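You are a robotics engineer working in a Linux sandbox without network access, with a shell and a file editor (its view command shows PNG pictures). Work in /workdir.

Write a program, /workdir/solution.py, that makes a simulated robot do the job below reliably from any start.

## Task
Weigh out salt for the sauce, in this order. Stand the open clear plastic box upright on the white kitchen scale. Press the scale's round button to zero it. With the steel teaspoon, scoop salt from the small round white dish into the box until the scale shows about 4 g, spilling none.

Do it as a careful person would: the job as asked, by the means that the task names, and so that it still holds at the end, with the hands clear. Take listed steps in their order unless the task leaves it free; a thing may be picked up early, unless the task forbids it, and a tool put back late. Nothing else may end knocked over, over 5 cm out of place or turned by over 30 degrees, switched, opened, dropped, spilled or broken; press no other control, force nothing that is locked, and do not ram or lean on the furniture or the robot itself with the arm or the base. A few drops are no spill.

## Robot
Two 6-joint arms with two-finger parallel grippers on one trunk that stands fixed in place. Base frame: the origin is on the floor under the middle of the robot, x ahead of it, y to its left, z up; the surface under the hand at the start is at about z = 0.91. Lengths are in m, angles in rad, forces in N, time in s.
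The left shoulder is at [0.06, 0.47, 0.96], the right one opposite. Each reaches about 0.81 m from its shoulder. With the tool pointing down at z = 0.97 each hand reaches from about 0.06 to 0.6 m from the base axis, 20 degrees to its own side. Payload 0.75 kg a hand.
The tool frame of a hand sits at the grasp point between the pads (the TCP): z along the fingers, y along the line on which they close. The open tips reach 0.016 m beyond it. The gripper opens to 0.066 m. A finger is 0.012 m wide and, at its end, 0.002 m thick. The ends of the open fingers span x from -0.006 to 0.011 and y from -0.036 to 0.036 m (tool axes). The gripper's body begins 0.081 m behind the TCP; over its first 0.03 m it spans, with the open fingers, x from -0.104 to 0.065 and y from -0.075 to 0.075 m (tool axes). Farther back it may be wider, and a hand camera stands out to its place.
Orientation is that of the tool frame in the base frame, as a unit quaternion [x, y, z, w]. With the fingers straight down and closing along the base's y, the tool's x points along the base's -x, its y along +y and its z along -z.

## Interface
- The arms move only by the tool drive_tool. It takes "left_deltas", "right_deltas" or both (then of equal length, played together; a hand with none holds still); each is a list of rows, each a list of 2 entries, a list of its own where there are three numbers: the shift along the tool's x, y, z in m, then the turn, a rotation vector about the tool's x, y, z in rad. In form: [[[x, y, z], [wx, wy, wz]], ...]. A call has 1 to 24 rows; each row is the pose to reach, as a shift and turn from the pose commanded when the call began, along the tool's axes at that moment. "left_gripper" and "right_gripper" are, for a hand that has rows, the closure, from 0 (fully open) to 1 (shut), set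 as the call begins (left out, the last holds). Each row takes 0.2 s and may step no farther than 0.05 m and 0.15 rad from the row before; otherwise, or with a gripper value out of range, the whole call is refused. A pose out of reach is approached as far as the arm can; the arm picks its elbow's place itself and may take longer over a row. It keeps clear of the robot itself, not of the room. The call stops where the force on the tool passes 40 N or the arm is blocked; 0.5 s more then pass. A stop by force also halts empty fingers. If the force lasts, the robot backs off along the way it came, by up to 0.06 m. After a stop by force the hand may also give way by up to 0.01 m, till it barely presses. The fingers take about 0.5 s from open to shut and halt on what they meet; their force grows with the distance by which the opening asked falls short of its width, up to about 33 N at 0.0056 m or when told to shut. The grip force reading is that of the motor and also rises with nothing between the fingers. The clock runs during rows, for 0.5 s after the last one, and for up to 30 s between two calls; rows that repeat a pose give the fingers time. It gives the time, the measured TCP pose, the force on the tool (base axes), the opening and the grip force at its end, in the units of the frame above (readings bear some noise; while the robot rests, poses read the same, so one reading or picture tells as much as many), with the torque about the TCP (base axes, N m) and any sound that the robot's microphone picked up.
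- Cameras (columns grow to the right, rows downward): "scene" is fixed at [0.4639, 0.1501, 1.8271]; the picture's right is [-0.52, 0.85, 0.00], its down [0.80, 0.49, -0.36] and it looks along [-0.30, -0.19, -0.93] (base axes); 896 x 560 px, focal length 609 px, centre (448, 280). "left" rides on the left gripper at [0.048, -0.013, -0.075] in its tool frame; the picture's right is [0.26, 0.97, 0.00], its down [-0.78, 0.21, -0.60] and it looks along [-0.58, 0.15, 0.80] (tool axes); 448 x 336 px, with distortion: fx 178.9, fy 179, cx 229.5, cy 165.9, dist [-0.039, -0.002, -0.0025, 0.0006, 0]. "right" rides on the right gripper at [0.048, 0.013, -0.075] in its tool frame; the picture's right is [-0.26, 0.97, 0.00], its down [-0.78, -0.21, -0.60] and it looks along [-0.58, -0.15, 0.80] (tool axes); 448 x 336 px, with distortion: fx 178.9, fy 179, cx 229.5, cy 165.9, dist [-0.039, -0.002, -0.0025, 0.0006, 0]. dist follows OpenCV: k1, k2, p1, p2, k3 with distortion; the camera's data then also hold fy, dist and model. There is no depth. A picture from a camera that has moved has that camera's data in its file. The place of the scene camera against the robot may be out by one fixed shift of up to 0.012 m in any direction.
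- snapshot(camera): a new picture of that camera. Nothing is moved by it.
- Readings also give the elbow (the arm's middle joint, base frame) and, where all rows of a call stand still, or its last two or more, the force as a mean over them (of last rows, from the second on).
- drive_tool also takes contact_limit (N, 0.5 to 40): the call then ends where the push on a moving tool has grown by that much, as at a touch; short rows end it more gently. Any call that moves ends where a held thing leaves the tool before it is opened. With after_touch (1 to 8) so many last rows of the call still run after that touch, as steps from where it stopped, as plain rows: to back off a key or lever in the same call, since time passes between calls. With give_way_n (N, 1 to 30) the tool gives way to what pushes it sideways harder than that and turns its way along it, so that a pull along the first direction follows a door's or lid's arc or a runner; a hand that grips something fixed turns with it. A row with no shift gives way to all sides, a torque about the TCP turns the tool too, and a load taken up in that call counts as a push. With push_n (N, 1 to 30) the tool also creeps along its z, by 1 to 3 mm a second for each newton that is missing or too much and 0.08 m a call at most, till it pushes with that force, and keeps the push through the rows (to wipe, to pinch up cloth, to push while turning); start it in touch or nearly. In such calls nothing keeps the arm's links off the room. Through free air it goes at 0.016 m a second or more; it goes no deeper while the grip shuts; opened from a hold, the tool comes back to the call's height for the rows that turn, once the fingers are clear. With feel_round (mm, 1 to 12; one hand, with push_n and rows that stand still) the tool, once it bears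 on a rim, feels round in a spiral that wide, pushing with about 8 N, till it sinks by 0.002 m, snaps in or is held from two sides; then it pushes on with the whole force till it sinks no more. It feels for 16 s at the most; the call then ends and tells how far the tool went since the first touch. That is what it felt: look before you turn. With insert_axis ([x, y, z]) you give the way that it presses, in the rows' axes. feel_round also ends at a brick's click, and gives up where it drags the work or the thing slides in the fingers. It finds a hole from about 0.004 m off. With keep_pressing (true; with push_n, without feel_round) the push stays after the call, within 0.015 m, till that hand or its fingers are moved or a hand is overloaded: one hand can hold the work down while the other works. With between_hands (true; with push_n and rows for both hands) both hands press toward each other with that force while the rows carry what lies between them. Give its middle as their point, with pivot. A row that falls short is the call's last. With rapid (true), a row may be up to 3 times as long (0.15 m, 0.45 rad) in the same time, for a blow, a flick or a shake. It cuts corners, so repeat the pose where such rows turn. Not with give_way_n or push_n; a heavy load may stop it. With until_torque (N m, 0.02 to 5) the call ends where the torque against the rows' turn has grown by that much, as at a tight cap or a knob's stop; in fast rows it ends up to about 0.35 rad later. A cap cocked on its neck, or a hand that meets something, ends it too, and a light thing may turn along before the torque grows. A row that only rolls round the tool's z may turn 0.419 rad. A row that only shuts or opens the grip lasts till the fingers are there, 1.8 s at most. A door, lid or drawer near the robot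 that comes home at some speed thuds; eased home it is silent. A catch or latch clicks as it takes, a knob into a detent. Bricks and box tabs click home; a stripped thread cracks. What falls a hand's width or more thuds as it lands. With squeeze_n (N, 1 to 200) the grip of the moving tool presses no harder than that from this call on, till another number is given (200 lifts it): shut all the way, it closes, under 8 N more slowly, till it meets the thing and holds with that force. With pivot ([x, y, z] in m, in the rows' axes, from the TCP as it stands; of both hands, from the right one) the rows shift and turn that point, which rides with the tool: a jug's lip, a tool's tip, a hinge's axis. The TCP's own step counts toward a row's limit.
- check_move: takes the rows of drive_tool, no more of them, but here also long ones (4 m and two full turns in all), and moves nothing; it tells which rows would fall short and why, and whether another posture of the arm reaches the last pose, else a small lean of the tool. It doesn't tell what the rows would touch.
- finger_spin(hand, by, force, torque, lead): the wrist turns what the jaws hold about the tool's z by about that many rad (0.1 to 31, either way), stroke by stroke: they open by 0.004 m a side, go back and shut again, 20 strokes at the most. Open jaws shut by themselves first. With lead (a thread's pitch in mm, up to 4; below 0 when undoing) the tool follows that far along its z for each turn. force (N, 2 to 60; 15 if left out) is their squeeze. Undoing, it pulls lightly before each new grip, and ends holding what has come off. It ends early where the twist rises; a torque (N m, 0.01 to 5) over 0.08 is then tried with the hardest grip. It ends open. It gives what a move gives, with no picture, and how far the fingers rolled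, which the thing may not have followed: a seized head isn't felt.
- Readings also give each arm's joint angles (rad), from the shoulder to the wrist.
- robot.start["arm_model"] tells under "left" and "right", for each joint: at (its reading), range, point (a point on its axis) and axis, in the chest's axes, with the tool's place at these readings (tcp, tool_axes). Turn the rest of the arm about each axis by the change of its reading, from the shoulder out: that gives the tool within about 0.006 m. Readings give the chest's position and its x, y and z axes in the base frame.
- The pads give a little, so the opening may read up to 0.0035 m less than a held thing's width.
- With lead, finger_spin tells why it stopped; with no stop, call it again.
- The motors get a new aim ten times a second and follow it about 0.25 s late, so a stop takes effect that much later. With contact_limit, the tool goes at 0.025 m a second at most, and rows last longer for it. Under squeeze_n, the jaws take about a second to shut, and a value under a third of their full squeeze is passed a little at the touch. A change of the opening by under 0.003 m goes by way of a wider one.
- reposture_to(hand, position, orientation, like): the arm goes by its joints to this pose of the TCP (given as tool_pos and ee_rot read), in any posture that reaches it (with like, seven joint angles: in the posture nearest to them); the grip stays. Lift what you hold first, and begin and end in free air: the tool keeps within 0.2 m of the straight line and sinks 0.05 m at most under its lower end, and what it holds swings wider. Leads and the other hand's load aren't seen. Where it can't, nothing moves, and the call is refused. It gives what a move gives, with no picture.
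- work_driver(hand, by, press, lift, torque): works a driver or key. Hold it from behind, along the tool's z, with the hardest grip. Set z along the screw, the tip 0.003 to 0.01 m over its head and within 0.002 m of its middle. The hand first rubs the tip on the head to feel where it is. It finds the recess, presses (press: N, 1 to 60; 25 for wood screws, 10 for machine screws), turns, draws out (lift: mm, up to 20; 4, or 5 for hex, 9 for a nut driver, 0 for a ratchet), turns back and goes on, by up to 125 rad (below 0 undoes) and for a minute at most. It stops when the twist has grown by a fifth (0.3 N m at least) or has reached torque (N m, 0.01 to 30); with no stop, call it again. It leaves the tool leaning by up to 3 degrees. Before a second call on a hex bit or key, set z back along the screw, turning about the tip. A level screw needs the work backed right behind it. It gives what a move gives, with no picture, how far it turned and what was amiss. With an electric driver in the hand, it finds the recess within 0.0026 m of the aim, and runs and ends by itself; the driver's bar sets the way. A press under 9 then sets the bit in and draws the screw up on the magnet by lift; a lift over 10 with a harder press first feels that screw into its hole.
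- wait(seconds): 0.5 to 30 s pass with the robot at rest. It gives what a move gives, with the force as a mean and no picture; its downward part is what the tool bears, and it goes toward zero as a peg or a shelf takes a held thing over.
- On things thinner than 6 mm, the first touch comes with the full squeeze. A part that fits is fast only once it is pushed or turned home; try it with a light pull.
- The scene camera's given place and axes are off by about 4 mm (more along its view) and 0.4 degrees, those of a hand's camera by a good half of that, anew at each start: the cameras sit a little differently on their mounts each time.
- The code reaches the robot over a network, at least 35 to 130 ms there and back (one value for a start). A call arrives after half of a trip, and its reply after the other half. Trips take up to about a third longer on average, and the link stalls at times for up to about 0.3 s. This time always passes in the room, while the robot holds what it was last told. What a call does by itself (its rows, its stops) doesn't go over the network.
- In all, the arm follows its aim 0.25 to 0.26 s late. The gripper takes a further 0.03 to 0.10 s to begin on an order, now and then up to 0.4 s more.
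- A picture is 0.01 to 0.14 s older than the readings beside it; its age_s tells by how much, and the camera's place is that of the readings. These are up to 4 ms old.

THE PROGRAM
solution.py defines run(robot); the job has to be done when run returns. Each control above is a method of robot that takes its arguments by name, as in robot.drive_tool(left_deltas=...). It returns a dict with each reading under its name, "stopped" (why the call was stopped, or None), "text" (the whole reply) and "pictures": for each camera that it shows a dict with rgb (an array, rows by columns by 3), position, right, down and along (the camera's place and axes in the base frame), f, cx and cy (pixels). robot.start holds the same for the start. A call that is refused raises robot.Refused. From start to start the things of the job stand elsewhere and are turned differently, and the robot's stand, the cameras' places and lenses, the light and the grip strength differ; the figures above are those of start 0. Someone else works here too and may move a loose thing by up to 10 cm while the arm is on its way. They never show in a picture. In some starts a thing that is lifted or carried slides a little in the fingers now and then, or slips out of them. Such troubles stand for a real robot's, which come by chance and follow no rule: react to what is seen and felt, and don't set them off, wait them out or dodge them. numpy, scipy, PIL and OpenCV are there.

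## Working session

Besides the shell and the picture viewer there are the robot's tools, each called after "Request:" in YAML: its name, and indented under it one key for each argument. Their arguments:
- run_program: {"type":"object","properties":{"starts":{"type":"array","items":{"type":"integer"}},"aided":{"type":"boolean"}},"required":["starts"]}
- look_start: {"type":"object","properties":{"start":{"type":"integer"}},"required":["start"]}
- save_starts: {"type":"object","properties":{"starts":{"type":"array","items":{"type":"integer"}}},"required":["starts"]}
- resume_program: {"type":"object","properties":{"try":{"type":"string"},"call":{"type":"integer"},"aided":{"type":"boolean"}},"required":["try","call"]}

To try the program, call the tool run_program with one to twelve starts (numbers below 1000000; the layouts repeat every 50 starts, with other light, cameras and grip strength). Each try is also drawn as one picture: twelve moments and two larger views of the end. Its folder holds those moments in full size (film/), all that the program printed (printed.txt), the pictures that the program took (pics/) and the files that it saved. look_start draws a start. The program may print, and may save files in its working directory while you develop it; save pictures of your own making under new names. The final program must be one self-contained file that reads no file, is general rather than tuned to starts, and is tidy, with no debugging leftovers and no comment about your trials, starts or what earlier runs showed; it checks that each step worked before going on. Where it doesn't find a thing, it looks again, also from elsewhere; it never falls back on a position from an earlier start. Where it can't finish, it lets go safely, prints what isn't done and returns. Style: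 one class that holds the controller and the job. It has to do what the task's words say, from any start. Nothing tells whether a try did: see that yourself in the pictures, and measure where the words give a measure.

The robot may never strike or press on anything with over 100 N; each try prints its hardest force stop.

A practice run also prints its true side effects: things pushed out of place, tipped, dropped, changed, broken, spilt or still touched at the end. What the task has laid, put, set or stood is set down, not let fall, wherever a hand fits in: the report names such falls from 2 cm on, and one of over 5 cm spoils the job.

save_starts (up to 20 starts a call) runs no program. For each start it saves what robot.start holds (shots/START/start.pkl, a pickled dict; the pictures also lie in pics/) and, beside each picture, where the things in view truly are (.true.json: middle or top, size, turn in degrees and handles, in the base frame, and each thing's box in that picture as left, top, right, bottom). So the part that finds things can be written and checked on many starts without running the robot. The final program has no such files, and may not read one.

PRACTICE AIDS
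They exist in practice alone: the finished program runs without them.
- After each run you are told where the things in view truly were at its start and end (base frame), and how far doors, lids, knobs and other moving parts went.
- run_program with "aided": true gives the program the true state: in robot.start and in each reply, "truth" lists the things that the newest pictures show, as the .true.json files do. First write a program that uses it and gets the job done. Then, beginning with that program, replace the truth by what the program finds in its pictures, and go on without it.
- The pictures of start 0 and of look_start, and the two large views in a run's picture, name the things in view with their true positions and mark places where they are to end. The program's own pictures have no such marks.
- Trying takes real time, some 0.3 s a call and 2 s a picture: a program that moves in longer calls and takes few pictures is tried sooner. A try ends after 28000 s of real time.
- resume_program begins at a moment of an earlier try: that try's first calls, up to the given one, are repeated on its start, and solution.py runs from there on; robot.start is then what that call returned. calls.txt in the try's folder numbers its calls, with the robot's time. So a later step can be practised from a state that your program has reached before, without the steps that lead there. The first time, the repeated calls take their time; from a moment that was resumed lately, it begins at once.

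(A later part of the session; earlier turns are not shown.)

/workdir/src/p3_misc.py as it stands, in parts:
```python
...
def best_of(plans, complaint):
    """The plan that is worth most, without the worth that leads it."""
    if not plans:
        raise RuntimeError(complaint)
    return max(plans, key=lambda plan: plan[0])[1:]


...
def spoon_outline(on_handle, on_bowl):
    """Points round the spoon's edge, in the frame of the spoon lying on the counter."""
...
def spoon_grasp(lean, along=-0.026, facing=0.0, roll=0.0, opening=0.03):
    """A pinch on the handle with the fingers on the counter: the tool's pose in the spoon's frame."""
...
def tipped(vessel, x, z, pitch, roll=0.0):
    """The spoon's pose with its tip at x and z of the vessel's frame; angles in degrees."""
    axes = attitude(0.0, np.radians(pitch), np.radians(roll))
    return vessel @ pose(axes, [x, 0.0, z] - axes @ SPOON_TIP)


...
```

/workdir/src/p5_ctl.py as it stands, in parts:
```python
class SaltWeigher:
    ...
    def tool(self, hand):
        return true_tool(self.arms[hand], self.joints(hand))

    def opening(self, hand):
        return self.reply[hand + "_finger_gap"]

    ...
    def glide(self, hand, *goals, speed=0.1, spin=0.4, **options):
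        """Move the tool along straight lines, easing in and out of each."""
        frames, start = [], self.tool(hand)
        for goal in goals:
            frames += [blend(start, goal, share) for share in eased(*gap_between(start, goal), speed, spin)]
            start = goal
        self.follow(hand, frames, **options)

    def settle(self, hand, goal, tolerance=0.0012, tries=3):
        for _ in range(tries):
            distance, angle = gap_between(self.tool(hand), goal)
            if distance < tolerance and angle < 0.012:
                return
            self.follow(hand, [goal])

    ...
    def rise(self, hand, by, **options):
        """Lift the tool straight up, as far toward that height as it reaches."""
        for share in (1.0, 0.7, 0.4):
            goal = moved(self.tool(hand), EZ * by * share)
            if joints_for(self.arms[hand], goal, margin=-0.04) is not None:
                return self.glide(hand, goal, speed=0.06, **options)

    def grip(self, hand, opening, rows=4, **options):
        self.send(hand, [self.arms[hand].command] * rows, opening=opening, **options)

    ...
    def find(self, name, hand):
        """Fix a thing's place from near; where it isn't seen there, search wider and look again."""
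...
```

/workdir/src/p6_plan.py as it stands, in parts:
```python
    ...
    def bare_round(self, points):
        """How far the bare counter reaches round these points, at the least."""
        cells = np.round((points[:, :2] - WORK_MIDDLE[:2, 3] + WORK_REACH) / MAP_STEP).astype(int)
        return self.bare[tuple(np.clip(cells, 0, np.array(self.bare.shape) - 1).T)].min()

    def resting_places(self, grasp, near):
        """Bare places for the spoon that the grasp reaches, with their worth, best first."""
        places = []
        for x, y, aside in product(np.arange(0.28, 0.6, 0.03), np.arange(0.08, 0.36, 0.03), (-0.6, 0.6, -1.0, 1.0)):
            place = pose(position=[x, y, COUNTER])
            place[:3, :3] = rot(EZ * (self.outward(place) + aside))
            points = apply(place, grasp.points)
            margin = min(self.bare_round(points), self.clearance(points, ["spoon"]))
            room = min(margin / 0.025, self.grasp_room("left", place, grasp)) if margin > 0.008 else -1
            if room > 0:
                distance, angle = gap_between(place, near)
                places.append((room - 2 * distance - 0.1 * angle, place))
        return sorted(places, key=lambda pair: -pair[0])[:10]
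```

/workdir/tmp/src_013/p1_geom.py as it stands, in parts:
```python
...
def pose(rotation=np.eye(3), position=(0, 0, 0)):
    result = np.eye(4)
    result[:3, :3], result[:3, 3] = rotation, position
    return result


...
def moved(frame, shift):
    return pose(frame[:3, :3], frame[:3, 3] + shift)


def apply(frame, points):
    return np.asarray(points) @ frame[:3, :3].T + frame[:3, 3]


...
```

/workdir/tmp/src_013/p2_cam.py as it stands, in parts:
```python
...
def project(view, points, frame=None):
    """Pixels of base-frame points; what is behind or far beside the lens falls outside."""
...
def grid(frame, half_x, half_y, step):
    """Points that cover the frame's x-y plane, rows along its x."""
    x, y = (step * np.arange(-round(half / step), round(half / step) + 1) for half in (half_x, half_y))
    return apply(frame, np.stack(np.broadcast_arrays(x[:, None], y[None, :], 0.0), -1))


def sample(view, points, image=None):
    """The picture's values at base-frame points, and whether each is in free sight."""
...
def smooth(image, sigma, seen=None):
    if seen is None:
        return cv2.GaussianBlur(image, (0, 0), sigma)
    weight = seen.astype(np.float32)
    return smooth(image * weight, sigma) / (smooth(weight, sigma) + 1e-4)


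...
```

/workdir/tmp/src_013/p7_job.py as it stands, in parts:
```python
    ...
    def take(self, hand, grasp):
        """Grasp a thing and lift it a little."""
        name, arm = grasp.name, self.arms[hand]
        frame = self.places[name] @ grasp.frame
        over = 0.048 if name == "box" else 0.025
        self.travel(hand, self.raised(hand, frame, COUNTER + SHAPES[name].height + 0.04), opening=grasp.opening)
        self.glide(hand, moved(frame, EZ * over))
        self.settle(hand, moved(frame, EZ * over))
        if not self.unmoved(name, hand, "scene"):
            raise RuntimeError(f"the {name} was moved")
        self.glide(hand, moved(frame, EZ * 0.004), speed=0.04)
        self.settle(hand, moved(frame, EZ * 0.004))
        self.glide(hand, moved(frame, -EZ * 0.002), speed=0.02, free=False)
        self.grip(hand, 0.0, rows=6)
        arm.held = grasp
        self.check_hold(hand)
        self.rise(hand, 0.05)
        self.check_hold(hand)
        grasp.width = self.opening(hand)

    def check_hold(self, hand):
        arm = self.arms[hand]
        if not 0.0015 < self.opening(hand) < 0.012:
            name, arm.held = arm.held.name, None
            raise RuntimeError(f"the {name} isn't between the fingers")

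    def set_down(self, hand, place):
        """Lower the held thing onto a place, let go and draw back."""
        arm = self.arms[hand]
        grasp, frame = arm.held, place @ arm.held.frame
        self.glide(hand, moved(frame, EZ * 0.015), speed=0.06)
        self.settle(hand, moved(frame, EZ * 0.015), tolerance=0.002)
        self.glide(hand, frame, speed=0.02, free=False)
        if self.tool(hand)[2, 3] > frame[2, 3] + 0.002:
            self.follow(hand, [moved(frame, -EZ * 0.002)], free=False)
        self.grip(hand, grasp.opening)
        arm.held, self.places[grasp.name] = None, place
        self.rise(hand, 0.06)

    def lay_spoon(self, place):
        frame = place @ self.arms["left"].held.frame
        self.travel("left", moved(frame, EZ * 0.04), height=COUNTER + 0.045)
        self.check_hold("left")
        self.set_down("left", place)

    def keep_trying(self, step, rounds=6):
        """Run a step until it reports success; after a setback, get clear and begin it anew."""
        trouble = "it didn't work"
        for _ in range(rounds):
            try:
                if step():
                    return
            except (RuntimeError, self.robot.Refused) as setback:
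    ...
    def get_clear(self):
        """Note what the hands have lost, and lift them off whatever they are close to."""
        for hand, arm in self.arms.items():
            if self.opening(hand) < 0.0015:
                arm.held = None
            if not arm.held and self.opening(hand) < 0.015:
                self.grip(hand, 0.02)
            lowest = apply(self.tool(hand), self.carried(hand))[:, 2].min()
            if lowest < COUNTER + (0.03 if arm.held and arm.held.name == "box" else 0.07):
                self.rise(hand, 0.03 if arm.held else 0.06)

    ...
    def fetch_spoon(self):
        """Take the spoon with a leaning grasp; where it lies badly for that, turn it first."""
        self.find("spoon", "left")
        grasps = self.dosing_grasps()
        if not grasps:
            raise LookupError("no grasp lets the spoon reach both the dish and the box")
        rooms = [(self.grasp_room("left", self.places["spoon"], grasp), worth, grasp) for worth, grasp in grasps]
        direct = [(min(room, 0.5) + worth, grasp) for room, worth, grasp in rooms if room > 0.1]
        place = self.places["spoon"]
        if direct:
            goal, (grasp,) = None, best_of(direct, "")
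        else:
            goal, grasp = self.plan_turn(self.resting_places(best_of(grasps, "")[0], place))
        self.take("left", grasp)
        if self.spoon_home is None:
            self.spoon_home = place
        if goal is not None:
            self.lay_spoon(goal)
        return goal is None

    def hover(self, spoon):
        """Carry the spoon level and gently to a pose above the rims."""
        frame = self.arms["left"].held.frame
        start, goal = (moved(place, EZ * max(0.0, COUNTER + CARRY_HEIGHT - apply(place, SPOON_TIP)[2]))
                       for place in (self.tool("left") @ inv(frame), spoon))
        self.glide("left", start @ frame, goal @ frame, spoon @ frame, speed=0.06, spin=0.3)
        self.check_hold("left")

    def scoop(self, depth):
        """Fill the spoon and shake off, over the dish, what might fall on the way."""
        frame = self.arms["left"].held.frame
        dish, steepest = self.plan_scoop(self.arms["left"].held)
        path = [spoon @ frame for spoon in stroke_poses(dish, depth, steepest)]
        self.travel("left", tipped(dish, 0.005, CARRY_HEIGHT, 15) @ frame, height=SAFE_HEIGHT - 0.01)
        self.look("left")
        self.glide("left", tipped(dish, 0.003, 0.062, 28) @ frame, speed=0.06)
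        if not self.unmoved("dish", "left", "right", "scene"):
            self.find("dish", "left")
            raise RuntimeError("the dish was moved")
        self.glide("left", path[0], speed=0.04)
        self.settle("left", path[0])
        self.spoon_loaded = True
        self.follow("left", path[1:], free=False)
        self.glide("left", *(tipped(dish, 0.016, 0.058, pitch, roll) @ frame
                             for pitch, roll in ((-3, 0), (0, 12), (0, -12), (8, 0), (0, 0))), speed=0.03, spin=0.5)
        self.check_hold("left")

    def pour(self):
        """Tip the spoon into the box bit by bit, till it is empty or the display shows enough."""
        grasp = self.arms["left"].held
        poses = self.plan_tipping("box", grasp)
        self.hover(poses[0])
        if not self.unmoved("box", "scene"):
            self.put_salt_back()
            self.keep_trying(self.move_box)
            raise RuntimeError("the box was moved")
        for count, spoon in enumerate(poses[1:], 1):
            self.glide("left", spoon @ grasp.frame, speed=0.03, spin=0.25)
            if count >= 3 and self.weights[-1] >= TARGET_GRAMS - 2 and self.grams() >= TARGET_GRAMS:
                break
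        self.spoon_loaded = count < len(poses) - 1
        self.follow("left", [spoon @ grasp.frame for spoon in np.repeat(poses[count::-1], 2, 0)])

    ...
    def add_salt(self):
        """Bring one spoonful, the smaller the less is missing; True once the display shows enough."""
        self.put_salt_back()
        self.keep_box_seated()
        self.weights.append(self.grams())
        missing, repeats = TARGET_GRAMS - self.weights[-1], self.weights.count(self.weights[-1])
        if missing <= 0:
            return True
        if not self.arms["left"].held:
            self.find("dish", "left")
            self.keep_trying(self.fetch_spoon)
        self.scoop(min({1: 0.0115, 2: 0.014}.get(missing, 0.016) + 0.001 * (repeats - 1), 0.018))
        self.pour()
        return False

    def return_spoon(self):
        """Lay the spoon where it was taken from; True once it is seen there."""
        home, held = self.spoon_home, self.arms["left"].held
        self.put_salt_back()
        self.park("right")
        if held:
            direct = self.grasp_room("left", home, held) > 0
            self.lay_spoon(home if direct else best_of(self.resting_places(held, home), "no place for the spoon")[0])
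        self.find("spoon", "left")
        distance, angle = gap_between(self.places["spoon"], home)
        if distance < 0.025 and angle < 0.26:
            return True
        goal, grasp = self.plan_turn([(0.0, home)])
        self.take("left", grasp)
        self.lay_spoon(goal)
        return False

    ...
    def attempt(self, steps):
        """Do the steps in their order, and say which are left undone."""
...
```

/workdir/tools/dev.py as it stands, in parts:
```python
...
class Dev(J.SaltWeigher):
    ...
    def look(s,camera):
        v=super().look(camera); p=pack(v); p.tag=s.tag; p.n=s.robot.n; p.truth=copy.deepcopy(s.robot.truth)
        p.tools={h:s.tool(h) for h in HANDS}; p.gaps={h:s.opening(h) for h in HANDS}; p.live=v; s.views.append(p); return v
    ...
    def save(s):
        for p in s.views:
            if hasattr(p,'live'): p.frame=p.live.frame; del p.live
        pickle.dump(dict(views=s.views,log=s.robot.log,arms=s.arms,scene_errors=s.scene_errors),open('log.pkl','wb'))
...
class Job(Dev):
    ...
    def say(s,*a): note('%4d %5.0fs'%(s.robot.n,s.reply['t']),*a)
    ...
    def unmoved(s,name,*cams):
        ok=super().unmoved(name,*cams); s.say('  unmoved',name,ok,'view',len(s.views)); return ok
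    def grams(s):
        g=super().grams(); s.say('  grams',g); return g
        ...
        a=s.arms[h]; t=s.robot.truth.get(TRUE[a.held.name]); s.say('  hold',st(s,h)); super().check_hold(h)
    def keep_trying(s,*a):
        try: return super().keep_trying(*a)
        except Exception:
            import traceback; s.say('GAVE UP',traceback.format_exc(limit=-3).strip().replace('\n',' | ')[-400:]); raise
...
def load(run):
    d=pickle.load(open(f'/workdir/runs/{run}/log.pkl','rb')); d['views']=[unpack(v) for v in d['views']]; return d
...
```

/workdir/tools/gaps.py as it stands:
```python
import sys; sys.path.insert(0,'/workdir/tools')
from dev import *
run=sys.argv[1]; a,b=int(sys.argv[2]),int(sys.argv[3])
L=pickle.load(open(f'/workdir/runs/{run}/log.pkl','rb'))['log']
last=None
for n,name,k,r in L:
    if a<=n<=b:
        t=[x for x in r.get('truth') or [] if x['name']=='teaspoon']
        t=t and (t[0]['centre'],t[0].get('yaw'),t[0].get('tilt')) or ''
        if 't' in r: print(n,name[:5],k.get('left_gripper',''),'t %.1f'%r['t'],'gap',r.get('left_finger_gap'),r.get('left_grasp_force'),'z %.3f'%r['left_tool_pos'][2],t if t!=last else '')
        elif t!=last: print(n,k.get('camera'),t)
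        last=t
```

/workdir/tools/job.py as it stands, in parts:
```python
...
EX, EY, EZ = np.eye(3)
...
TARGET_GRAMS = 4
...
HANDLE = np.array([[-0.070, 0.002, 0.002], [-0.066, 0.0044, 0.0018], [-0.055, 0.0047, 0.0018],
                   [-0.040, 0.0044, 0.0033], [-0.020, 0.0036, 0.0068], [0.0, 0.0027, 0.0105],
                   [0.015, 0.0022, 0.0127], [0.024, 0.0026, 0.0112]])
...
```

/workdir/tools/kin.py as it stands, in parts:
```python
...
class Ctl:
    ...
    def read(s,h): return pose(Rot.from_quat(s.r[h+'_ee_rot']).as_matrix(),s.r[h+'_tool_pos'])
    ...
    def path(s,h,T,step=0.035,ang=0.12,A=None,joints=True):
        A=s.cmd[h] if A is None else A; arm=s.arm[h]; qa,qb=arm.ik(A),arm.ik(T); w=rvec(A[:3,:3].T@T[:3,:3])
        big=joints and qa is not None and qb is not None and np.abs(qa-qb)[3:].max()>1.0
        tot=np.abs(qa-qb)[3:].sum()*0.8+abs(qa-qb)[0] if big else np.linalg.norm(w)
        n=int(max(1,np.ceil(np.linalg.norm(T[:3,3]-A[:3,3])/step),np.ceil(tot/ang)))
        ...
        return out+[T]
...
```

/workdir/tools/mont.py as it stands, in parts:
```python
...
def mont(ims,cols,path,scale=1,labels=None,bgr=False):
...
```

```bash
cd /workdir && python3 - <<'E'
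def sub(f,a,b,n=1):
    s=open(f).read(); assert s.count(a)>=1,(f,a); open(f,'w').write(s.replace(a,b) if n==0 else s.replace(a,b,n))
f='src/p7_job.py'
sub(f,'''            raise RuntimeError(f"the {name} was moved")
        self.glide(hand, moved(frame, EZ * 0.004), speed=0.04)
''','''            raise RuntimeError(f"the {name} was moved")
        if name == "spoon":
            self.press_flat(moved(frame, EZ * grasp.height), grasp.opening)
        self.glide(hand, moved(frame, EZ * 0.004), speed=0.04)
''')
sub(f,'''        self.check_hold(hand)
        self.rise(hand, 0.05)
        self.check_hold(hand)
        grasp.width = self.opening(hand)

    def check_hold(self, hand):
        arm = self.arms[hand]
        if not 0.0015 < self.opening(hand) < 0.012:
            name, arm.held = arm.held.name, None
            raise RuntimeError(f"the {name} isn't between the fingers")
''','''        self.check_hold(hand)
        if name == "spoon":
            grasp.width, grasp.picture, grasp.shifted = self.opening(hand), self.handle_picture(), False
        self.rise(hand, 0.05)
        self.check_hold(hand)

    def press_flat(self, top, opening):
        """Press on the handle with shut fingers: a spoon that lies tilted would twist in the pinch."""
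        self.glide("left", moved(top, EZ * 0.005), speed=0.03, opening=0.0)
        self.settle("left", moved(top, EZ * 0.005))
        self.glide("left", moved(top, -EZ * 0.004), speed=0.02, free=False)
        self.glide("left", moved(top, EZ * 0.007), speed=0.02)
        self.grip("left", opening)

    def check_hold(self, hand):
        arm = self.arms[hand]
        if not EMPTY_GAP < self.opening(hand) < 0.012:
            name, arm.held = arm.held.name, None
            raise RuntimeError(f"the {name} isn't between the fingers")

    def handle_picture(self):
        """The end of the held spoon's handle, as the hand that holds it sees it."""
        view = self.look("left")
        end = apply(self.tool("left") @ inv(self.arms["left"].held.frame), EX * HANDLE[1, 0])
        grey = smooth(np.log(view.rgb.mean(2) + 8), 0.7)
        return cv2.getRectSubPix(grey, (60, 70), project(view, end) + [0, 10])

    def check_spoon(self):
        """Make sure that the spoon sits in the fingers as it did when they shut."""
        self.check_hold("left")
        grasp, gap = self.arms["left"].held, self.opening("left")
        scores = cv2.matchTemplate(self.handle_picture(), grasp.picture[18:-18, 18:-18], cv2.TM_CCOEFF_NORMED)
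        slid = scores.max() > scores[14:-14, 14:-14].max() + 0.08
        if slid or abs(gap - grasp.width) > 0.00025 or gap < EDGEWISE_GAP:
            grasp.shifted = True
            raise RuntimeError("the spoon has shifted in the fingers")
''')
sub(f,'''            if self.opening(hand) < 0.0015:
                arm.held = None''','''            if self.opening(hand) < EMPTY_GAP:
                arm.held = None''')
sub(f,'''        """Take the spoon with a leaning grasp; where it lies badly for that, turn it first."""
''','''        """Take the spoon with a leaning grasp; where it lies badly for that, lay it elsewhere first."""
        held = self.arms["left"].held
        if held:
            self.lay_spoon(self.resting_place(held, self.places["spoon"]))
''')
sub(f,'''            goal, (grasp,) = None, best_of(direct, "")
''','''            grasp, = best_of(direct, "")
            goal = None if self.bare_round(apply(place, HANDLE[:3])) > 0.004 else self.resting_place(grasp, place)
''')
sub(f,'''        self.glide("left", start @ frame, goal @ frame, spoon @ frame, speed=0.06, spin=0.3)
        self.check_hold("left")
''','''        self.glide("left", start @ frame, goal @ frame, spoon @ frame, speed=0.06, spin=0.3)
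''')
sub(f,'''        self.look("left")
        self.glide("left", tipped(dish, 0.003, 0.062, 28)''','''        self.check_spoon()
        self.glide("left", tipped(dish, 0.003, 0.062, 28)''')
sub(f,'''(8, 0), (0, 0))), speed=0.03, spin=0.5)
        self.check_hold("left")
''','''(8, 0), (0, 0))), speed=0.03, spin=0.5)
        self.check_spoon()
''')
sub(f,'''        self.hover(poses[0])
        if not self.unmoved("box", "scene"):''','''        self.hover(poses[0])
        self.check_spoon()
        if not self.unmoved("box", "scene"):''')
sub(f,'''            if count >= 3 and self.weights[-1] >= TARGET_GRAMS - 2 and self.grams() >= TARGET_GRAMS:''','''            if count >= 3 and self.grams() >= TARGET_GRAMS:''')
sub(f,'''        if not self.arms["left"].held:
            self.find("dish", "left")
            self.keep_trying(self.fetch_spoon)
''','''        held = self.arms["left"].held
        if not held:
            self.find("dish", "left")
        if not held or held.shifted:
            self.keep_trying(self.fetch_spoon)
''')
sub(f,'''            self.lay_spoon(home if direct else best_of(self.resting_places(held, home), "no place for the spoon")[0])''','''            self.lay_spoon(home if direct else self.resting_place(held, home))''')
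sub('src/p6_plan.py','''        return sorted(places, key=lambda pair: -pair[0])[:10]''','''        return sorted(places, key=lambda pair: -pair[0])[:10]

    def resting_place(self, grasp, near):
        return best_of(self.resting_places(grasp, near), "there is no place for the spoon")[0]
''')
sub('tools/dev.py','''    def keep_trying(s,*a):''','''    def check_spoon(s):
        try: super().check_spoon()
        finally:
            g=s.arms['left'].held
            if g and hasattr(s,'pic'):
                sc=cv2.matchTemplate(s.pic,g.picture[18:-18,18:-18],cv2.TM_CCOEFF_NORMED); a=np.unravel_index(sc.argmax(),sc.shape)
                s.say('  spoon check best %.2f at %d %d mid %.2f'%(sc.max(),a[0]-18,a[1]-18,sc[14:-14,14:-14].max()),'gap0',g.width,inhand(s))
    def handle_picture(s):
        s.pic=super().handle_picture(); return s.pic
    def press_flat(s,*a):
        t0=s.robot.truth.get('teaspoon'); super().press_flat(*a); t1=s.robot.truth.get('teaspoon'); s.say('  pressed',t0 and tr0(t0),t1 and tr0(t1))
    def keep_trying(s,*a):''')
open('tools/dev.py','a').write('''
def tr0(t): return (t['centre'],t.get('yaw'),t.get('tilt'))
def inhand(j):
    t=j.robot.truth.get('teaspoon')
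    if not t: return ''
    F=j.tool('left')@inv(j.arms['left'].held.frame); c=apply(inv(F),np.array(t['centre']))-[0,0,.007]
    return 'true c %s tilt %d/%.0f'%(np.round(c*1000),t['tilt'],np.degrees(np.arccos(min(1,F[2,2]))))
''')
E
tools/build.sh && (python3 tools/plans.py 1 | cut -c1-150) && python3 tools/dry.py 0 2>&1 | tail -5
```

```text
 0 w0.9 box 1.0 G3 al-26 ln40 rl0 op30 steep 40 pour h-1.25 p32 s-1 room 1.0 arms 43 64 28 3s
 1 w0.8 box 1.0 G3 al-26 ln45 rl0 op30 steep 40 pour h-1.40 p32 s-1 room 0.8 arms 55 77 37 2s
 2 w0.9 box 1.0 G3 al-26 ln45 rl0 op30 steep 40 pour h-1.40 p32 s-1 room 0.8 arms 55 76 37 3s
 3 w0.9 box 1.0 G3 al-26 ln45 rl0 op30 TURN al-12 ln-34 rl-9 op30 0.9 d0.13 a48 steep 40 pour h-0.98 p25 s-1 room 1.0 arms 32 37 27 3s
 4 w0.8 box 1.0 G3 al-26 ln45 rl0 op30 steep 40 pour h-1.40 p32 s-1 room 0.8 arms 55 77 37 3s
 5 w0.9 box 1.0 G3 al-26 ln40 rl0 op30 steep 40 pour h-1.25 p32 s-1 room 1.0 arms 43 64 28 2s
 6 w0.8 box 1.0 G3 al-26 ln45 rl0 op30 TURN al-12 ln-34 rl0 op30 0.7 d0.12 a112 steep 40 pour h-1.40 p32 s-1 room 0.8 arms 55 77 37 4s
 7 w0.8 box 0.9 G3 al-26 ln40 rl0 op30 steep 40 pour h-1.35 p32 s-1 room 1.0 arms 46 70 32 3s
 8 w0.8 box 1.0 G3 al-26 ln45 rl0 op30 TURN al-12 ln-17 rl0 op18 1.0 d0.09 a151 steep 40 pour h-1.04 p32 s-1 room 1.0 arms 39 44 21 3s
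 9 w0.8 box 1.0 G3 al-26 ln40 rl0 op30 steep 40 pour h-1.25 p32 s-1 room 1.0 arms 43 64 28 3s
10 w0.8 box 1.0 G3 al-26 ln40 rl0 op30 steep 40 pour h-1.25 p32 s-1 room 1.0 arms 43 64 28 3s
11 w0.9 box 1.0 G3 al-26 ln40 rl0 op30 steep 40 pour h-1.25 p32 s-1 room 1.0 arms 43 64 28 3s
12 w1.0 box 1.0 G3 al-26 ln45 rl0 op30 TURN al-12 ln0 rl0 op30 1.0 d0.06 a46 steep 40 pour h-1.40 p32 s-1 room 0.8 arms 55 77 37 4s
13 w0.9 box 1.0 G3 al-26 ln45 rl0 op30 steep 40 pour h-1.14 p32 s-1 room 1.0 arms 45 58 26 2s
14 w0.9 box 1.0 G3 al-26 ln40 rl0 op30 steep 40 pour h-1.25 p32 s-1 room 1.0 arms 43 64 28 2s
15 w0.9 box 1.0 G3 al-26 ln45 rl0 op30 steep 40 pour h-1.14 p32 s-1 room 0.9 arms 45 58 26 2s
16 w0.8 box 1.0 G3 al-26 ln45 rl0 op30 TURN al-12 ln-34 rl0 op30 0.8 d0.11 a85 steep 40 pour h-1.35 p32 s-1 room 1.0 arms 53 73 34 3s
17 w1.0 box 1.0 G3 al-26 ln49 rl0 op30 steep 40 pour h-1.23 p25 s-1 room 0.8 arms 70 75 45 2s
18 w0.8 box 1.0 G3 al-26 ln45 rl0 op30 TURN al-12 ln0 rl0 op30 1.0 d0.02 a128 steep 40 pour h-0.98 p25 s-1 room 1.0 arms 32 37 27 3s
19 w0.9 box 1.0 G3 al-26 ln45 rl0 op30 steep 40 pour h-1.40 p32 s-1 room 0.8 arms 55 77 37 3s
20 w0.8 box 1.0 G3 al-26 ln45 rl0 op30 TURN al-12 ln0 rl0 op30 1.0 d0.03 a43 steep 40 pour h-1.35 p32 s-1 room 1.0 arms 54 73 35 3s
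21 w1.0 box 1.0 G3 al-26 ln45 rl0 op30 steep 40 pour h-1.28 p32 s-1 room 1.0 arms 51 69 32 2s
22 w0.9 box 1.0 G3 al-26 ln45 rl0 op30 steep 40 pour h-1.35 p32 s-1 room 1.0 arms 53 73 35 2s
23 w0.8 box 1.0 G3 al-26 ln45 rl0 op30 TURN al-12 ln0 rl0 op30 1.0 d0.05 a24 steep 40 pour h-1.40 p32 s-1 room 0.9 arms 55 77 37 3s
24 w0.9 box 1.0 G3 al-26 ln45 rl0 op30 steep 40 pour h-1.14 p32 s-1 room 0.9 arms 45 58 26 2s
25 w0.8 box 1.0 G3 al-26 ln45 rl0 op30 steep 40 pour h-1.08 p25 s-1 room 1.0 arms 45 50 33 2s
26 w0.8 box 1.0 G3 al-26 ln40 rl0 op30 steep 40 pour h-1.13 p32 s-1 room 1.0 arms 38 49 24 2s
27 w0.8 box 1.0 G3 al-26 ln40 rl0 op30 steep 40 pour h-1.25 p32 s-1 room 1.0 arms 43 64 28 3s
28 w0.8 box 1.0 G3 al-26 ln45 rl0 op30 TURN al-12 ln0 rl0 op30 1.0 d0.04 a109 steep 40 pour h-1.14 p32 s-1 room 1.0 arms 45 58 25 4s
29 w0.9 box 1.0 G3 al-26 ln45 rl0 op30 TURN al-12 ln0 rl0 op30 1.0 d0.06 a87 steep 40 pour h-0.98 p25 s-1 room 1.0 arms 32 37 27 3s
30 w1.0 box 1.0 G3 al-26 ln45 rl0 op30 TURN al-12 ln0 rl0 op30 1.0 d0.05 a170 steep 40 pour h-1.40 p32 s-1 room 0.9 arms 55 77 37 3s
31 w0.9 box 1.0 G3 al-26 ln45 rl0 op30 steep 40 pour h-1.08 p25 s-1 room 1.0 arms 45 50 33 2s
32 w0.9 box 1.0 G3 al-26 ln40 rl0 op30 steep 40 pour h-1.25 p32 s-1 room 1.0 arms 43 64 28 3s
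33 w0.9 box 1.0 G3 al-26 ln45 rl0 op30 steep 40 pour h-1.40 p32 s-1 room 0.9 arms 55 77 37 3s
34 w0.8 box 1.0 G3 al-26 ln45 rl0 op30 steep 40 pour h-1.40 p32 s-1 room 0.9 arms 55 77 37 3s
```

```bash
cd /workdir && ls runs/013_start1 | grep ck_; cat > solution.py <<'E'
import sys; sys.path.insert(0,'/workdir/tools')
from dev import *
def run(robot):
    j=Job(robot,ck='/workdir/runs/013_start3/ck_121_fetch_spoon.pkl')
    j.spoon_loaded=False
    try:
        j.keep_trying(j.fetch_spoon)
        j.attempt([("salt", j.add_salt, 18)])
        j.attempt([("back", j.return_spoon, 6)])
        j.attempt([("clear", j.clear_hands, 3)])
    finally: j.save()
E
```

```text
ck_102_fetch_spoon.pkl
ck_145_add_salt.pkl
ck_188_add_salt.pkl
ck_229_add_salt.pkl
ck_268_add_salt.pkl
ck_309_add_salt.pkl
ck_33_move_box.pkl
ck_348_add_salt.pkl
ck_388_add_salt.pkl
ck_403_add_salt.pkl
ck_412_fetch_spoon.pkl
ck_420_fetch_spoon.pkl
ck_421_fetch_spoon.pkl
ck_422_fetch_spoon.pkl
ck_423_fetch_spoon.pkl
ck_424_fetch_spoon.pkl
ck_425_return_spoon.pkl
ck_426_return_spoon.pkl
ck_427_return_spoon.pkl
ck_428_return_spoon.pkl
ck_429_return_spoon.pkl
ck_430_return_spoon.pkl
ck_69_press_button.pkl
ck_81_add_salt.pkl
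ck_90_fetch_spoon.pkl
```

Request:
resume_program:
  try: "013_start3"
  call: 121
  aided: true

```text
start 3: the program ran to its end; ended at 838 s after 308 calls; force stops 0; side effects: none; picture: runs/014_start3/film.png
truly, at the start (base frame, m): food box middle [0.57, -0.244, 0.94], turned 130.0 degrees; kitchen scale pan top [0.518, -0.03, 0.928], turned -90.0 degrees; kitchen scale tare button middle [0.414, -0.085, 0.929], slid to -0.0 (shut 0.0, open 0.002); teaspoon middle [0.619, 0.24, 0.917], turned 76.0 degrees; salt dish middle [0.52, 0.12, 0.933], turned 80.0 degrees; kitchen scale middle [0.5, -0.03, 0.919], turned -90.0 degrees
truly, at the end (base frame, m): food box middle [0.517, -0.031, 0.958], turned 90.0 degrees; kitchen scale pan top [0.518, -0.03, 0.928], turned -90.0 degrees; kitchen scale tare button middle [0.414, -0.085, 0.929], slid to -0.0 (shut 0.0, open 0.002); teaspoon middle [0.613, 0.238, 0.917], turned 90.0 degrees; salt dish middle [0.52, 0.12, 0.933], turned 80.0 degrees
truly, parts that move: kitchen scale tare button slides from 0 (shut) to 2 (open) mm: -0 at the start, -0 to 0.8 on the way, -0 at the end; top sink unit drawer slides from 0 (shut) to 475 (open) mm: 0 at the start, 0 to 0 on the way, 0 at the end; second sink unit drawer slides from 0 (shut) to 475 (open) mm: 0 at the start, 0 to 0 on the way, 0 at the end; tap lever turns from 0 (shut) to 40 (open) degrees: 0 at the start, 0 to 0 on the way, 0 at the end; tap spout turns from 0 (shut) to 60 (open) degrees: 0 at the start, 0 to 0 on the way, 0 at the end
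Trying again: the spoon has shifted in the fingers
Trying again: the spoon has shifted in the fingers
Trying again: the left arm was stopped: stopped in row 7 (left hand): the held thing left the tool; the commanded pose is now the measured one
Trying again: the spoon has shifted in the fingers
Trying again: the left arm was stopped: stopped in row 4 (left hand): the held thing left the tool; the commanded pose is now the measured one
```

```bash
cd /workdir && grep -vE "fit |grams|unmoved" runs/014_start3/notes.txt | cut -c1-170 | head -100; grep grams runs/014_start3/notes.txt | awk '{printf "%s ",$4}'
```

```text
 121   254s fetch_spoon view 0
 121   254s find spoon view 0
 126   262s take left view 3
 140   282s   pressed ([0.549, 0.237, 0.917], 29.0, 18) ([0.549, 0.238, 0.917], 29.0, 5)
 144   288s   hold gap 0.0069 f 28 F [2.6, -2.8, 0.1]
 146   290s   hold gap 0.0069 f 28 F [1.1, -1.0, -1.8]
 146   290s add_salt view 6
 146   290s put_salt_back view 6
 149   296s scoop 0.017 view 8
 151   303s   hold gap 0.0065 f 28 F [5.3, -2.4, 5.8]
 152   303s   spoon check best 0.39 at -10 9 mid 0.34 gap0 0.0069 true c [-8. -2. -6.] tilt 25/15
 152   303s SETBACK n() |     ~~~~~~~~~~~~~~~~^^ |   File "/workdir/tools/dev.py", line 59, in check_spoon |     try: super().check_spoon() |          ~~~~~~~~~~~~~~~~~~~
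 152   303s add_salt view 9
 152   303s put_salt_back view 9
 154   303s fetch_spoon view 11
 154   303s lay_spoon view 11
 155   310s   hold gap 0.0065 f 28 F [3.8, -1.3, -1.5]
 155   310s set_down left view 11
 159   318s find spoon view 11
 165   332s take left view 14
 177   352s   pressed ([0.542, 0.229, 0.917], 8.0, 0) ([0.542, 0.229, 0.917], 8.0, 0)
 181   358s   hold gap 0.0067 f 28 F [2.9, -3.0, 0.0]
 183   360s   hold gap 0.0067 f 28 F [-2.6, 2.9, -3.0]
 183   360s scoop 0.018 view 17
 184   365s   hold gap 0.0067 f 28 F [-0.7, 1.9, -2.4]
 185   365s   spoon check best 0.75 at 0 1 mid 0.75 gap0 0.0067 true c [-3. -2. -0.] tilt 15/15
 192   380s   hold gap 0.0066 f 28 F [0.0, -0.8, -0.8]
 193   380s   spoon check best 0.79 at -3 1 mid 0.79 gap0 0.0067 true c [-3. -3.  2.] tilt 3/1
 193   380s pour view 22
 194   385s   hold gap 0.0066 f 28 F [-8.5, 8.2, -7.1]
 195   385s   spoon check best 0.64 at 15 -7 mid 0.56 gap0 0.0067 true c [-2. -2. -1.] tilt 2/0
 195   385s SETBACK n() |     ~~~~~~~~~~~~~~~~^^ |   File "/workdir/tools/dev.py", line 59, in check_spoon |     try: super().check_spoon() |          ~~~~~~~~~~~~~~~~~~~
 195   385s add_salt view 23
 195   385s put_salt_back view 23
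 202   410s fetch_spoon view 25
 202   410s lay_spoon view 25
 204   418s   hold gap 0.0066 f 28 F [-2.7, 3.6, -3.6]
 204   418s set_down left view 25
 211   429s find spoon view 25
 217   443s take left view 28
 228   461s   pressed ([0.545, 0.23, 0.917], 8.0, 0) ([0.546, 0.23, 0.917], 8.0, 5)
 231   466s   hold gap 0.0066 f 29 F [3.8, -2.5, 0.1]
 233   468s SETBACK ^^^^^^^^^^^^^^^^^^^^^^^^^^^^^^^^^^^^^^^^^^^^^^^^^^^^ |   File "/workdir/tools/job.py", line 699, in send |     raise RuntimeError(f"the {hand} arm was
 235   473s fetch_spoon view 31
 235   473s find spoon view 31
 240   481s take left view 34
 251   499s   pressed ([0.536, 0.225, 0.917], 8.0, 5) ([0.538, 0.225, 0.917], 8.0, 0)
 257   507s   hold gap 0.0072 f 28 F [-3.8, 2.9, -0.2]
 259   509s   hold gap 0.0072 f 28 F [2.8, -2.6, -0.3]
 259   509s scoop 0.018 view 37
 260   515s   hold gap 0.0072 f 28 F [1.9, 0.0, -0.1]
 261   515s   spoon check best 0.56 at 16 -7 mid 0.54 gap0 0.0072 true c [-1. -3. -3.] tilt 20/15
 271   532s   hold gap 0.0071 f 28 F [3.4, 0.1, -1.9]
 272   532s   spoon check best 0.59 at -8 4 mid 0.53 gap0 0.0072 true c [-1. -3.  3.] tilt 4/0
 272   532s pour view 42
 273   537s   hold gap 0.0071 f 28 F [-4.0, 1.4, -0.6]
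 274   537s   spoon check best 0.60 at 12 -6 mid 0.48 gap0 0.0072 true c [-1. -2.  2.] tilt 2/0
 274   537s SETBACK n() |     ~~~~~~~~~~~~~~~~^^ |   File "/workdir/tools/dev.py", line 59, in check_spoon |     try: super().check_spoon() |          ~~~~~~~~~~~~~~~~~~~
 274   537s add_salt view 43
 274   537s put_salt_back view 43
 281   563s fetch_spoon view 45
 281   563s lay_spoon view 45
 283   571s   hold gap 0.0064 f 28 F [4.5, -4.9, 1.2]
 283   571s set_down left view 45
 289   580s find spoon view 45
 295   594s take left view 48
 303   608s   pressed ([0.544, 0.23, 0.917], 8.0, 0) ([0.545, 0.23, 0.917], 8.0, 0)
 309   616s   hold gap 0.0067 f 28 F [-1.1, -1.2, 0.5]
 311   618s   hold gap 0.0067 f 28 F [-1.2, 2.5, -2.5]
 311   618s scoop 0.018 view 51
 312   624s   hold gap 0.0067 f 28 F [4.9, -4.2, 2.8]
 313   624s   spoon check best 0.64 at 0 0 mid 0.64 gap0 0.0067 true c [-1. -3. -1.] tilt 15/15
 323   641s   hold gap 0.0067 f 28 F [9.7, -4.2, 2.0]
 324   641s   spoon check best 0.69 at -4 1 mid 0.69 gap0 0.0067 true c [-2. -3.  2.] tilt 3/0
 324   641s pour view 56
 325   646s   hold gap 0.0067 f 28 F [-2.0, 2.4, -3.4]
 326   646s   spoon check best 0.57 at 6 -4 mid 0.55 gap0 0.0067 true c [-0. -2.  2.] tilt 3/1
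 350   682s add_salt view 67
 350   682s put_salt_back view 67
 356   702s return_spoon view 69
 356   702s put_salt_back view 69
 357   708s lay_spoon view 69
 359   716s   hold gap 0.0067 f 28 F [-0.2, 0.7, -0.3]
 359   716s set_down left view 69
 364   724s find spoon view 69
 369   733s take left view 72
 384   759s   pressed ([0.547, 0.231, 0.917], 8.0, 0) ([0.548, 0.23, 0.917], 8.0, 5)
 388   765s   hold gap 0.0057 f 28 F [-14.7, 4.6, -0.5]
 390   767s SETBACK ^^^^^^^^^^^^^^^^^^^^^^^^^^^^^^^^^^^^^^^^^^^^^^^^^^^^ |   File "/workdir/tools/job.py", line 699, in send |     raise RuntimeError(f"the {hand} arm was
 392   770s return_spoon view 75
 392   770s put_salt_back view 75
 392   770s find spoon view 75
 398   783s take left view 78
 409   802s   pressed ([0.549, 0.218, 0.917], 13.0, 18) ([0.55, 0.218, 0.917], 13.0, 18)
 415   810s   hold gap 0.0018 f 28 F [-3.4, 0.4, -0.3]
 417   812s   hold gap 0.0018 f 28 F [-6.1, 1.3, -3.1]
 417   812s lay_spoon view 81
 418   816s   hold gap 0.0018 f 29 F [-16.1, 7.9, -7.2]
 418   816s set_down left view 81
 422   823s return_spoon view 81
0 0 0 0 0 0 0 0 0 3 3 3 4 4 
```

```bash
cd /workdir && python3 tools/gaps.py 014_start3 222 236; python3 tools/gaps.py 014_start3 380 392; python3 tools/gaps.py 014_start3 138 152; sed -n '231,236p' runs/014_start3/calls.txt | cut -c1-200
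```

```text
222 left ([0.545, 0.23, 0.917], 8.0, 0)
224 drive 1.0 t 455.3 gap 0.0002 21.9 z 0.938 
225 drive  t 456.5 gap 0.0002 21.5 z 0.935 
226 drive  t 458.1 gap 0.0002 21.8 z 0.930 ([0.546, 0.23, 0.917], 8.0, 5)
227 drive  t 459.5 gap 0.0002 21.5 z 0.937 
228 drive 0.5454545454545454 t 461.1 gap 0.0301 0.1 z 0.937 
229 drive  t 462.5 gap 0.0301 0.1 z 0.929 
230 drive  t 463.9 gap 0.0301 0.1 z 0.925 
231 drive 1.0 t 465.9 gap 0.0066 28.6 z 0.925 ([0.546, 0.228, 0.917], 9.0, 0)
233 drive  t 468.5 gap 0.0001 21.7 z 0.975 ([0.536, 0.225, 0.917], 8.0, 5)
234 drive 0.696969696969697 t 471.0 gap 0.02 0.0 z 0.974 
235 drive  t 473.0 gap 0.02 0.2 z 1.033 
236 drive 0.0 t 476.8 gap 0.0659 0.0 z 1.037 
380 drive  t 753.4 gap 0.0 21.6 z 0.949 ([0.547, 0.231, 0.917], 8.0, 0)
381 drive  t 754.7 gap 0.0 22.1 z 0.946 
382 drive  t 756.1 gap 0.0 22.1 z 0.942 ([0.548, 0.23, 0.917], 8.0, 6)
383 drive  t 757.7 gap 0.0 22.1 z 0.949 ([0.548, 0.23, 0.917], 8.0, 5)
384 drive 0.5454545454545454 t 759.3 gap 0.0297 0.1 z 0.949 
385 drive  t 760.7 gap 0.0297 0.0 z 0.940 
386 drive  t 761.9 gap 0.0297 0.1 z 0.940 
387 drive  t 763.3 gap 0.0297 0.1 z 0.935 
388 drive 1.0 t 765.3 gap 0.0057 27.6 z 0.935 ([0.548, 0.23, 0.917], 10.0, 2)
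390 drive  t 767.0 gap 0.0001 21.7 z 0.954 ([0.549, 0.218, 0.917], 13.0, 18)
391 drive 0.696969696969697 t 768.6 gap 0.0203 0.1 z 0.953 
392 drive  t 770.1 gap 0.0203 0.0 z 0.979 
138 drive  t 279.5 gap 0.0 21.8 z 0.930 ([0.549, 0.237, 0.917], 29.0, 16)
139 drive  t 280.9 gap 0.0 22.1 z 0.938 ([0.549, 0.238, 0.917], 29.0, 5)
140 drive 0.696969696969697 t 282.4 gap 0.0198 0.1 z 0.937 
141 drive  t 283.8 gap 0.0198 0.1 z 0.927 
142 drive  t 285.0 gap 0.0198 0.1 z 0.928 
143 drive  t 286.4 gap 0.0198 0.0 z 0.924 
144 drive 1.0 t 288.4 gap 0.0069 27.5 z 0.924 ([0.55, 0.236, 0.917], 28.0, 3)
146 drive  t 290.5 gap 0.0069 28.4 z 0.971 ([0.549, 0.236, 0.966], 28.0, 3)
147 scene ([0.55, 0.236, 0.966], 28.0, 3)
148 drive  t 296.0 gap 0.0069 27.1 z 0.972 
150 drive  t 302.1 gap 0.0065 27.6 z 1.072 ([0.48, 0.179, 1.049], -54.0, 26)
151 drive  t 303.3 gap 0.0065 27.7 z 1.057 ([0.48, 0.179, 1.034], -54.0, 25)
231 465.9 s drive_tool
232 466.0 s snapshot
233 468.5 s drive_tool
234 471.0 s drive_tool
235 473.0 s drive_tool
236 476.8 s drive_tool
```

```bash
cd /workdir && cat > tmp/v1.py <<'E'
import sys; sys.path.insert(0,'/workdir/tools')
from dev import *
from mont import *
ims=[];lab=[]
V=load(sys.argv[1])['views']; k=[i for i,v in enumerate(V) if v.camera=='left' and .001<v.gaps['left']<.008]
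for i in k:
    v=V[i]; im=(255*(v.rgb/255)**0.6).astype(np.uint8).copy()
    im=cv2.resize(im,None,fx=2,fy=2,interpolation=cv2.INTER_CUBIC)
    ims.append(im[130:370,400:610]); lab.append(f'{i} n{v.n} g{v.gaps["left"]}')
mont(ims,7,'/workdir/tmp/a.png',1,labels=lab)
E
python3 tmp/v1.py 014_start3
```

```text
(no output)
```

View /workdir/tmp/a.png

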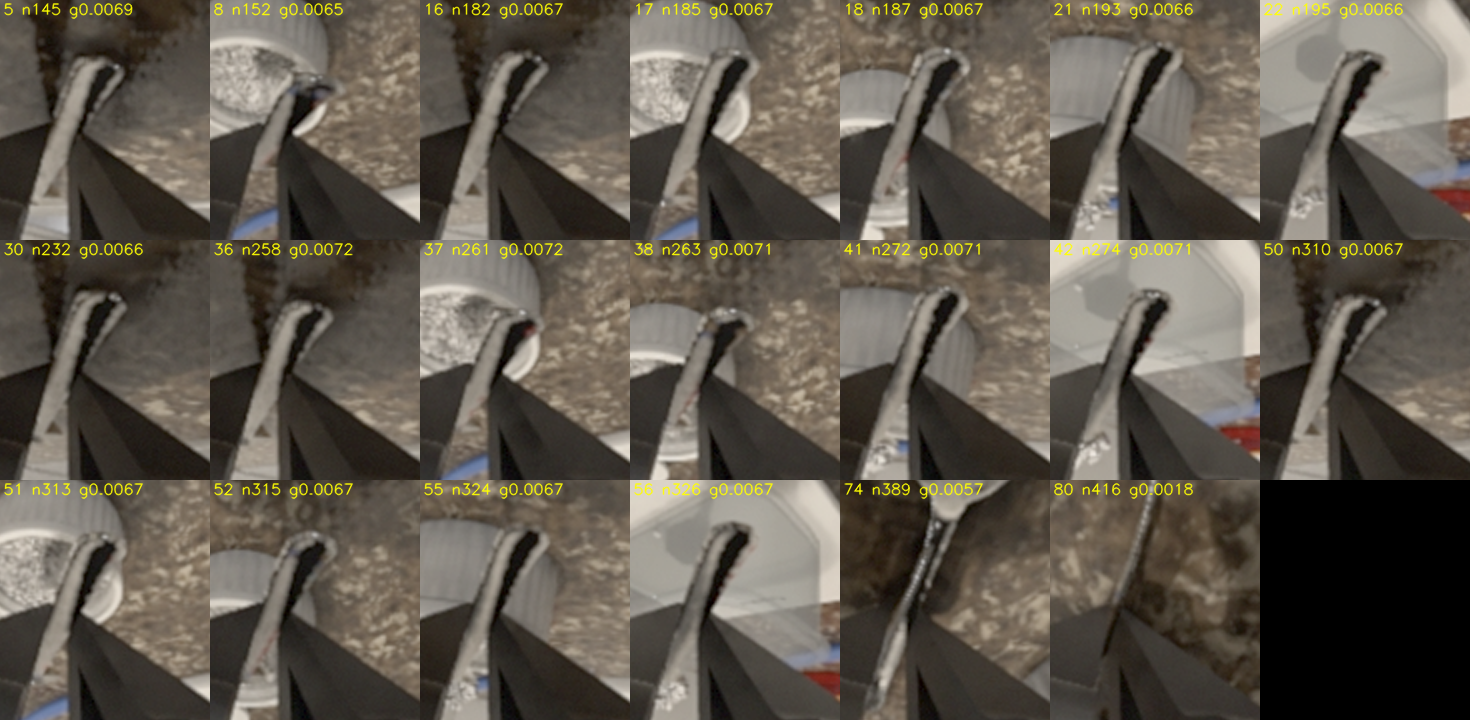

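```bash
cd /workdir && cat > tmp/v1.py <<'E'
import sys; sys.path.insert(0,'/workdir/tools')
from dev import *
from mont import *
ims=[];lab=[]
V=load(sys.argv[1])['views']; k=eval(sys.argv[2])
for i in k:
    v=V[i]; im=(255*(v.rgb/255)**0.6).astype(np.uint8).copy()
    g=spoon_grasp(np.radians(45)); P=apply(v.tools['left']@inv(g.frame),spoon_outline(12,16))
    im=cv2.resize(im,None,fx=4,fy=4,interpolation=cv2.INTER_CUBIC)
    for p in project(v,P): cv2.circle(im,(int(p[0]*4+1.5),int(p[1]*4+1.5)),1,(255,0,0),-1)
    ims.append(im[320:800,800:1100]); lab.append(f'{i} n{v.n} g{v.gaps["left"]}')
mont(ims,5,'/workdir/tmp/a.png',1,labels=lab)
E
python3 tmp/v1.py 014_start3 "[5,8,16,17,21,36,37,38,41,51]"
```

```text
(no output)
```

View /workdir/tmp/a.png

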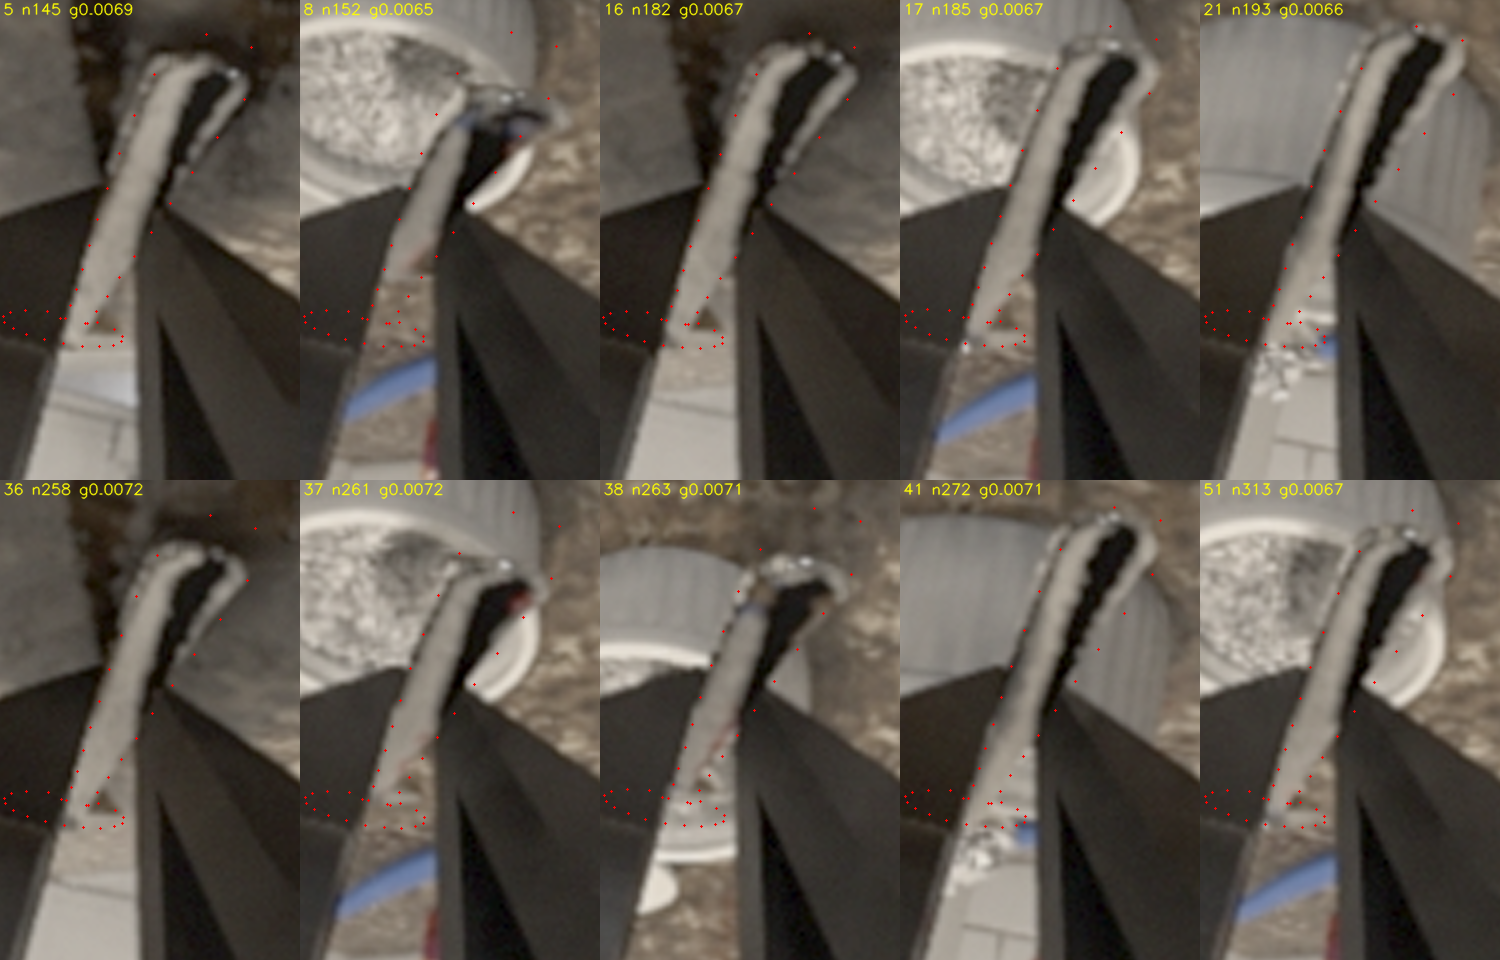

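```bash
cd /workdir && cat > tmp/v3.py <<'E'
import sys; sys.path.insert(0,'/workdir/tools')
from dev import *
from mont import *
ims=[];lab=[]
def band_end(view,spoon):
    step=0.0003
    points=grid(spoon@pose(position=[-0.062,0,0.002]),0.021,0.006,step)
    rgb=sample(view,points)[0]
    grey=smooth(np.log(rgb.min(2)+8),1.5)
    return rgb,grey
for run,lean in (('014_start3',45),('013_start0',40),('013_start6',45),('013_start1',45)):
    V=load(run)['views']
    for i,v in enumerate(V):
        if v.camera=='left' and .006<v.gaps['left']<.008:
            g=spoon_grasp(np.radians(lean)); F=v.tools['left']@inv(g.frame)
            rgb,grey=band_end(v,F); im=(255*(rgb/255)**.6).astype(np.uint8)
            ims.append(cv2.resize(im,None,fx=2,fy=2)); lab.append(f'{run[-1]} {i}')
mont(ims,16,'/workdir/tmp/a.png',1,labels=lab)
E
python3 tmp/v3.py
```

```text
(no output)
```

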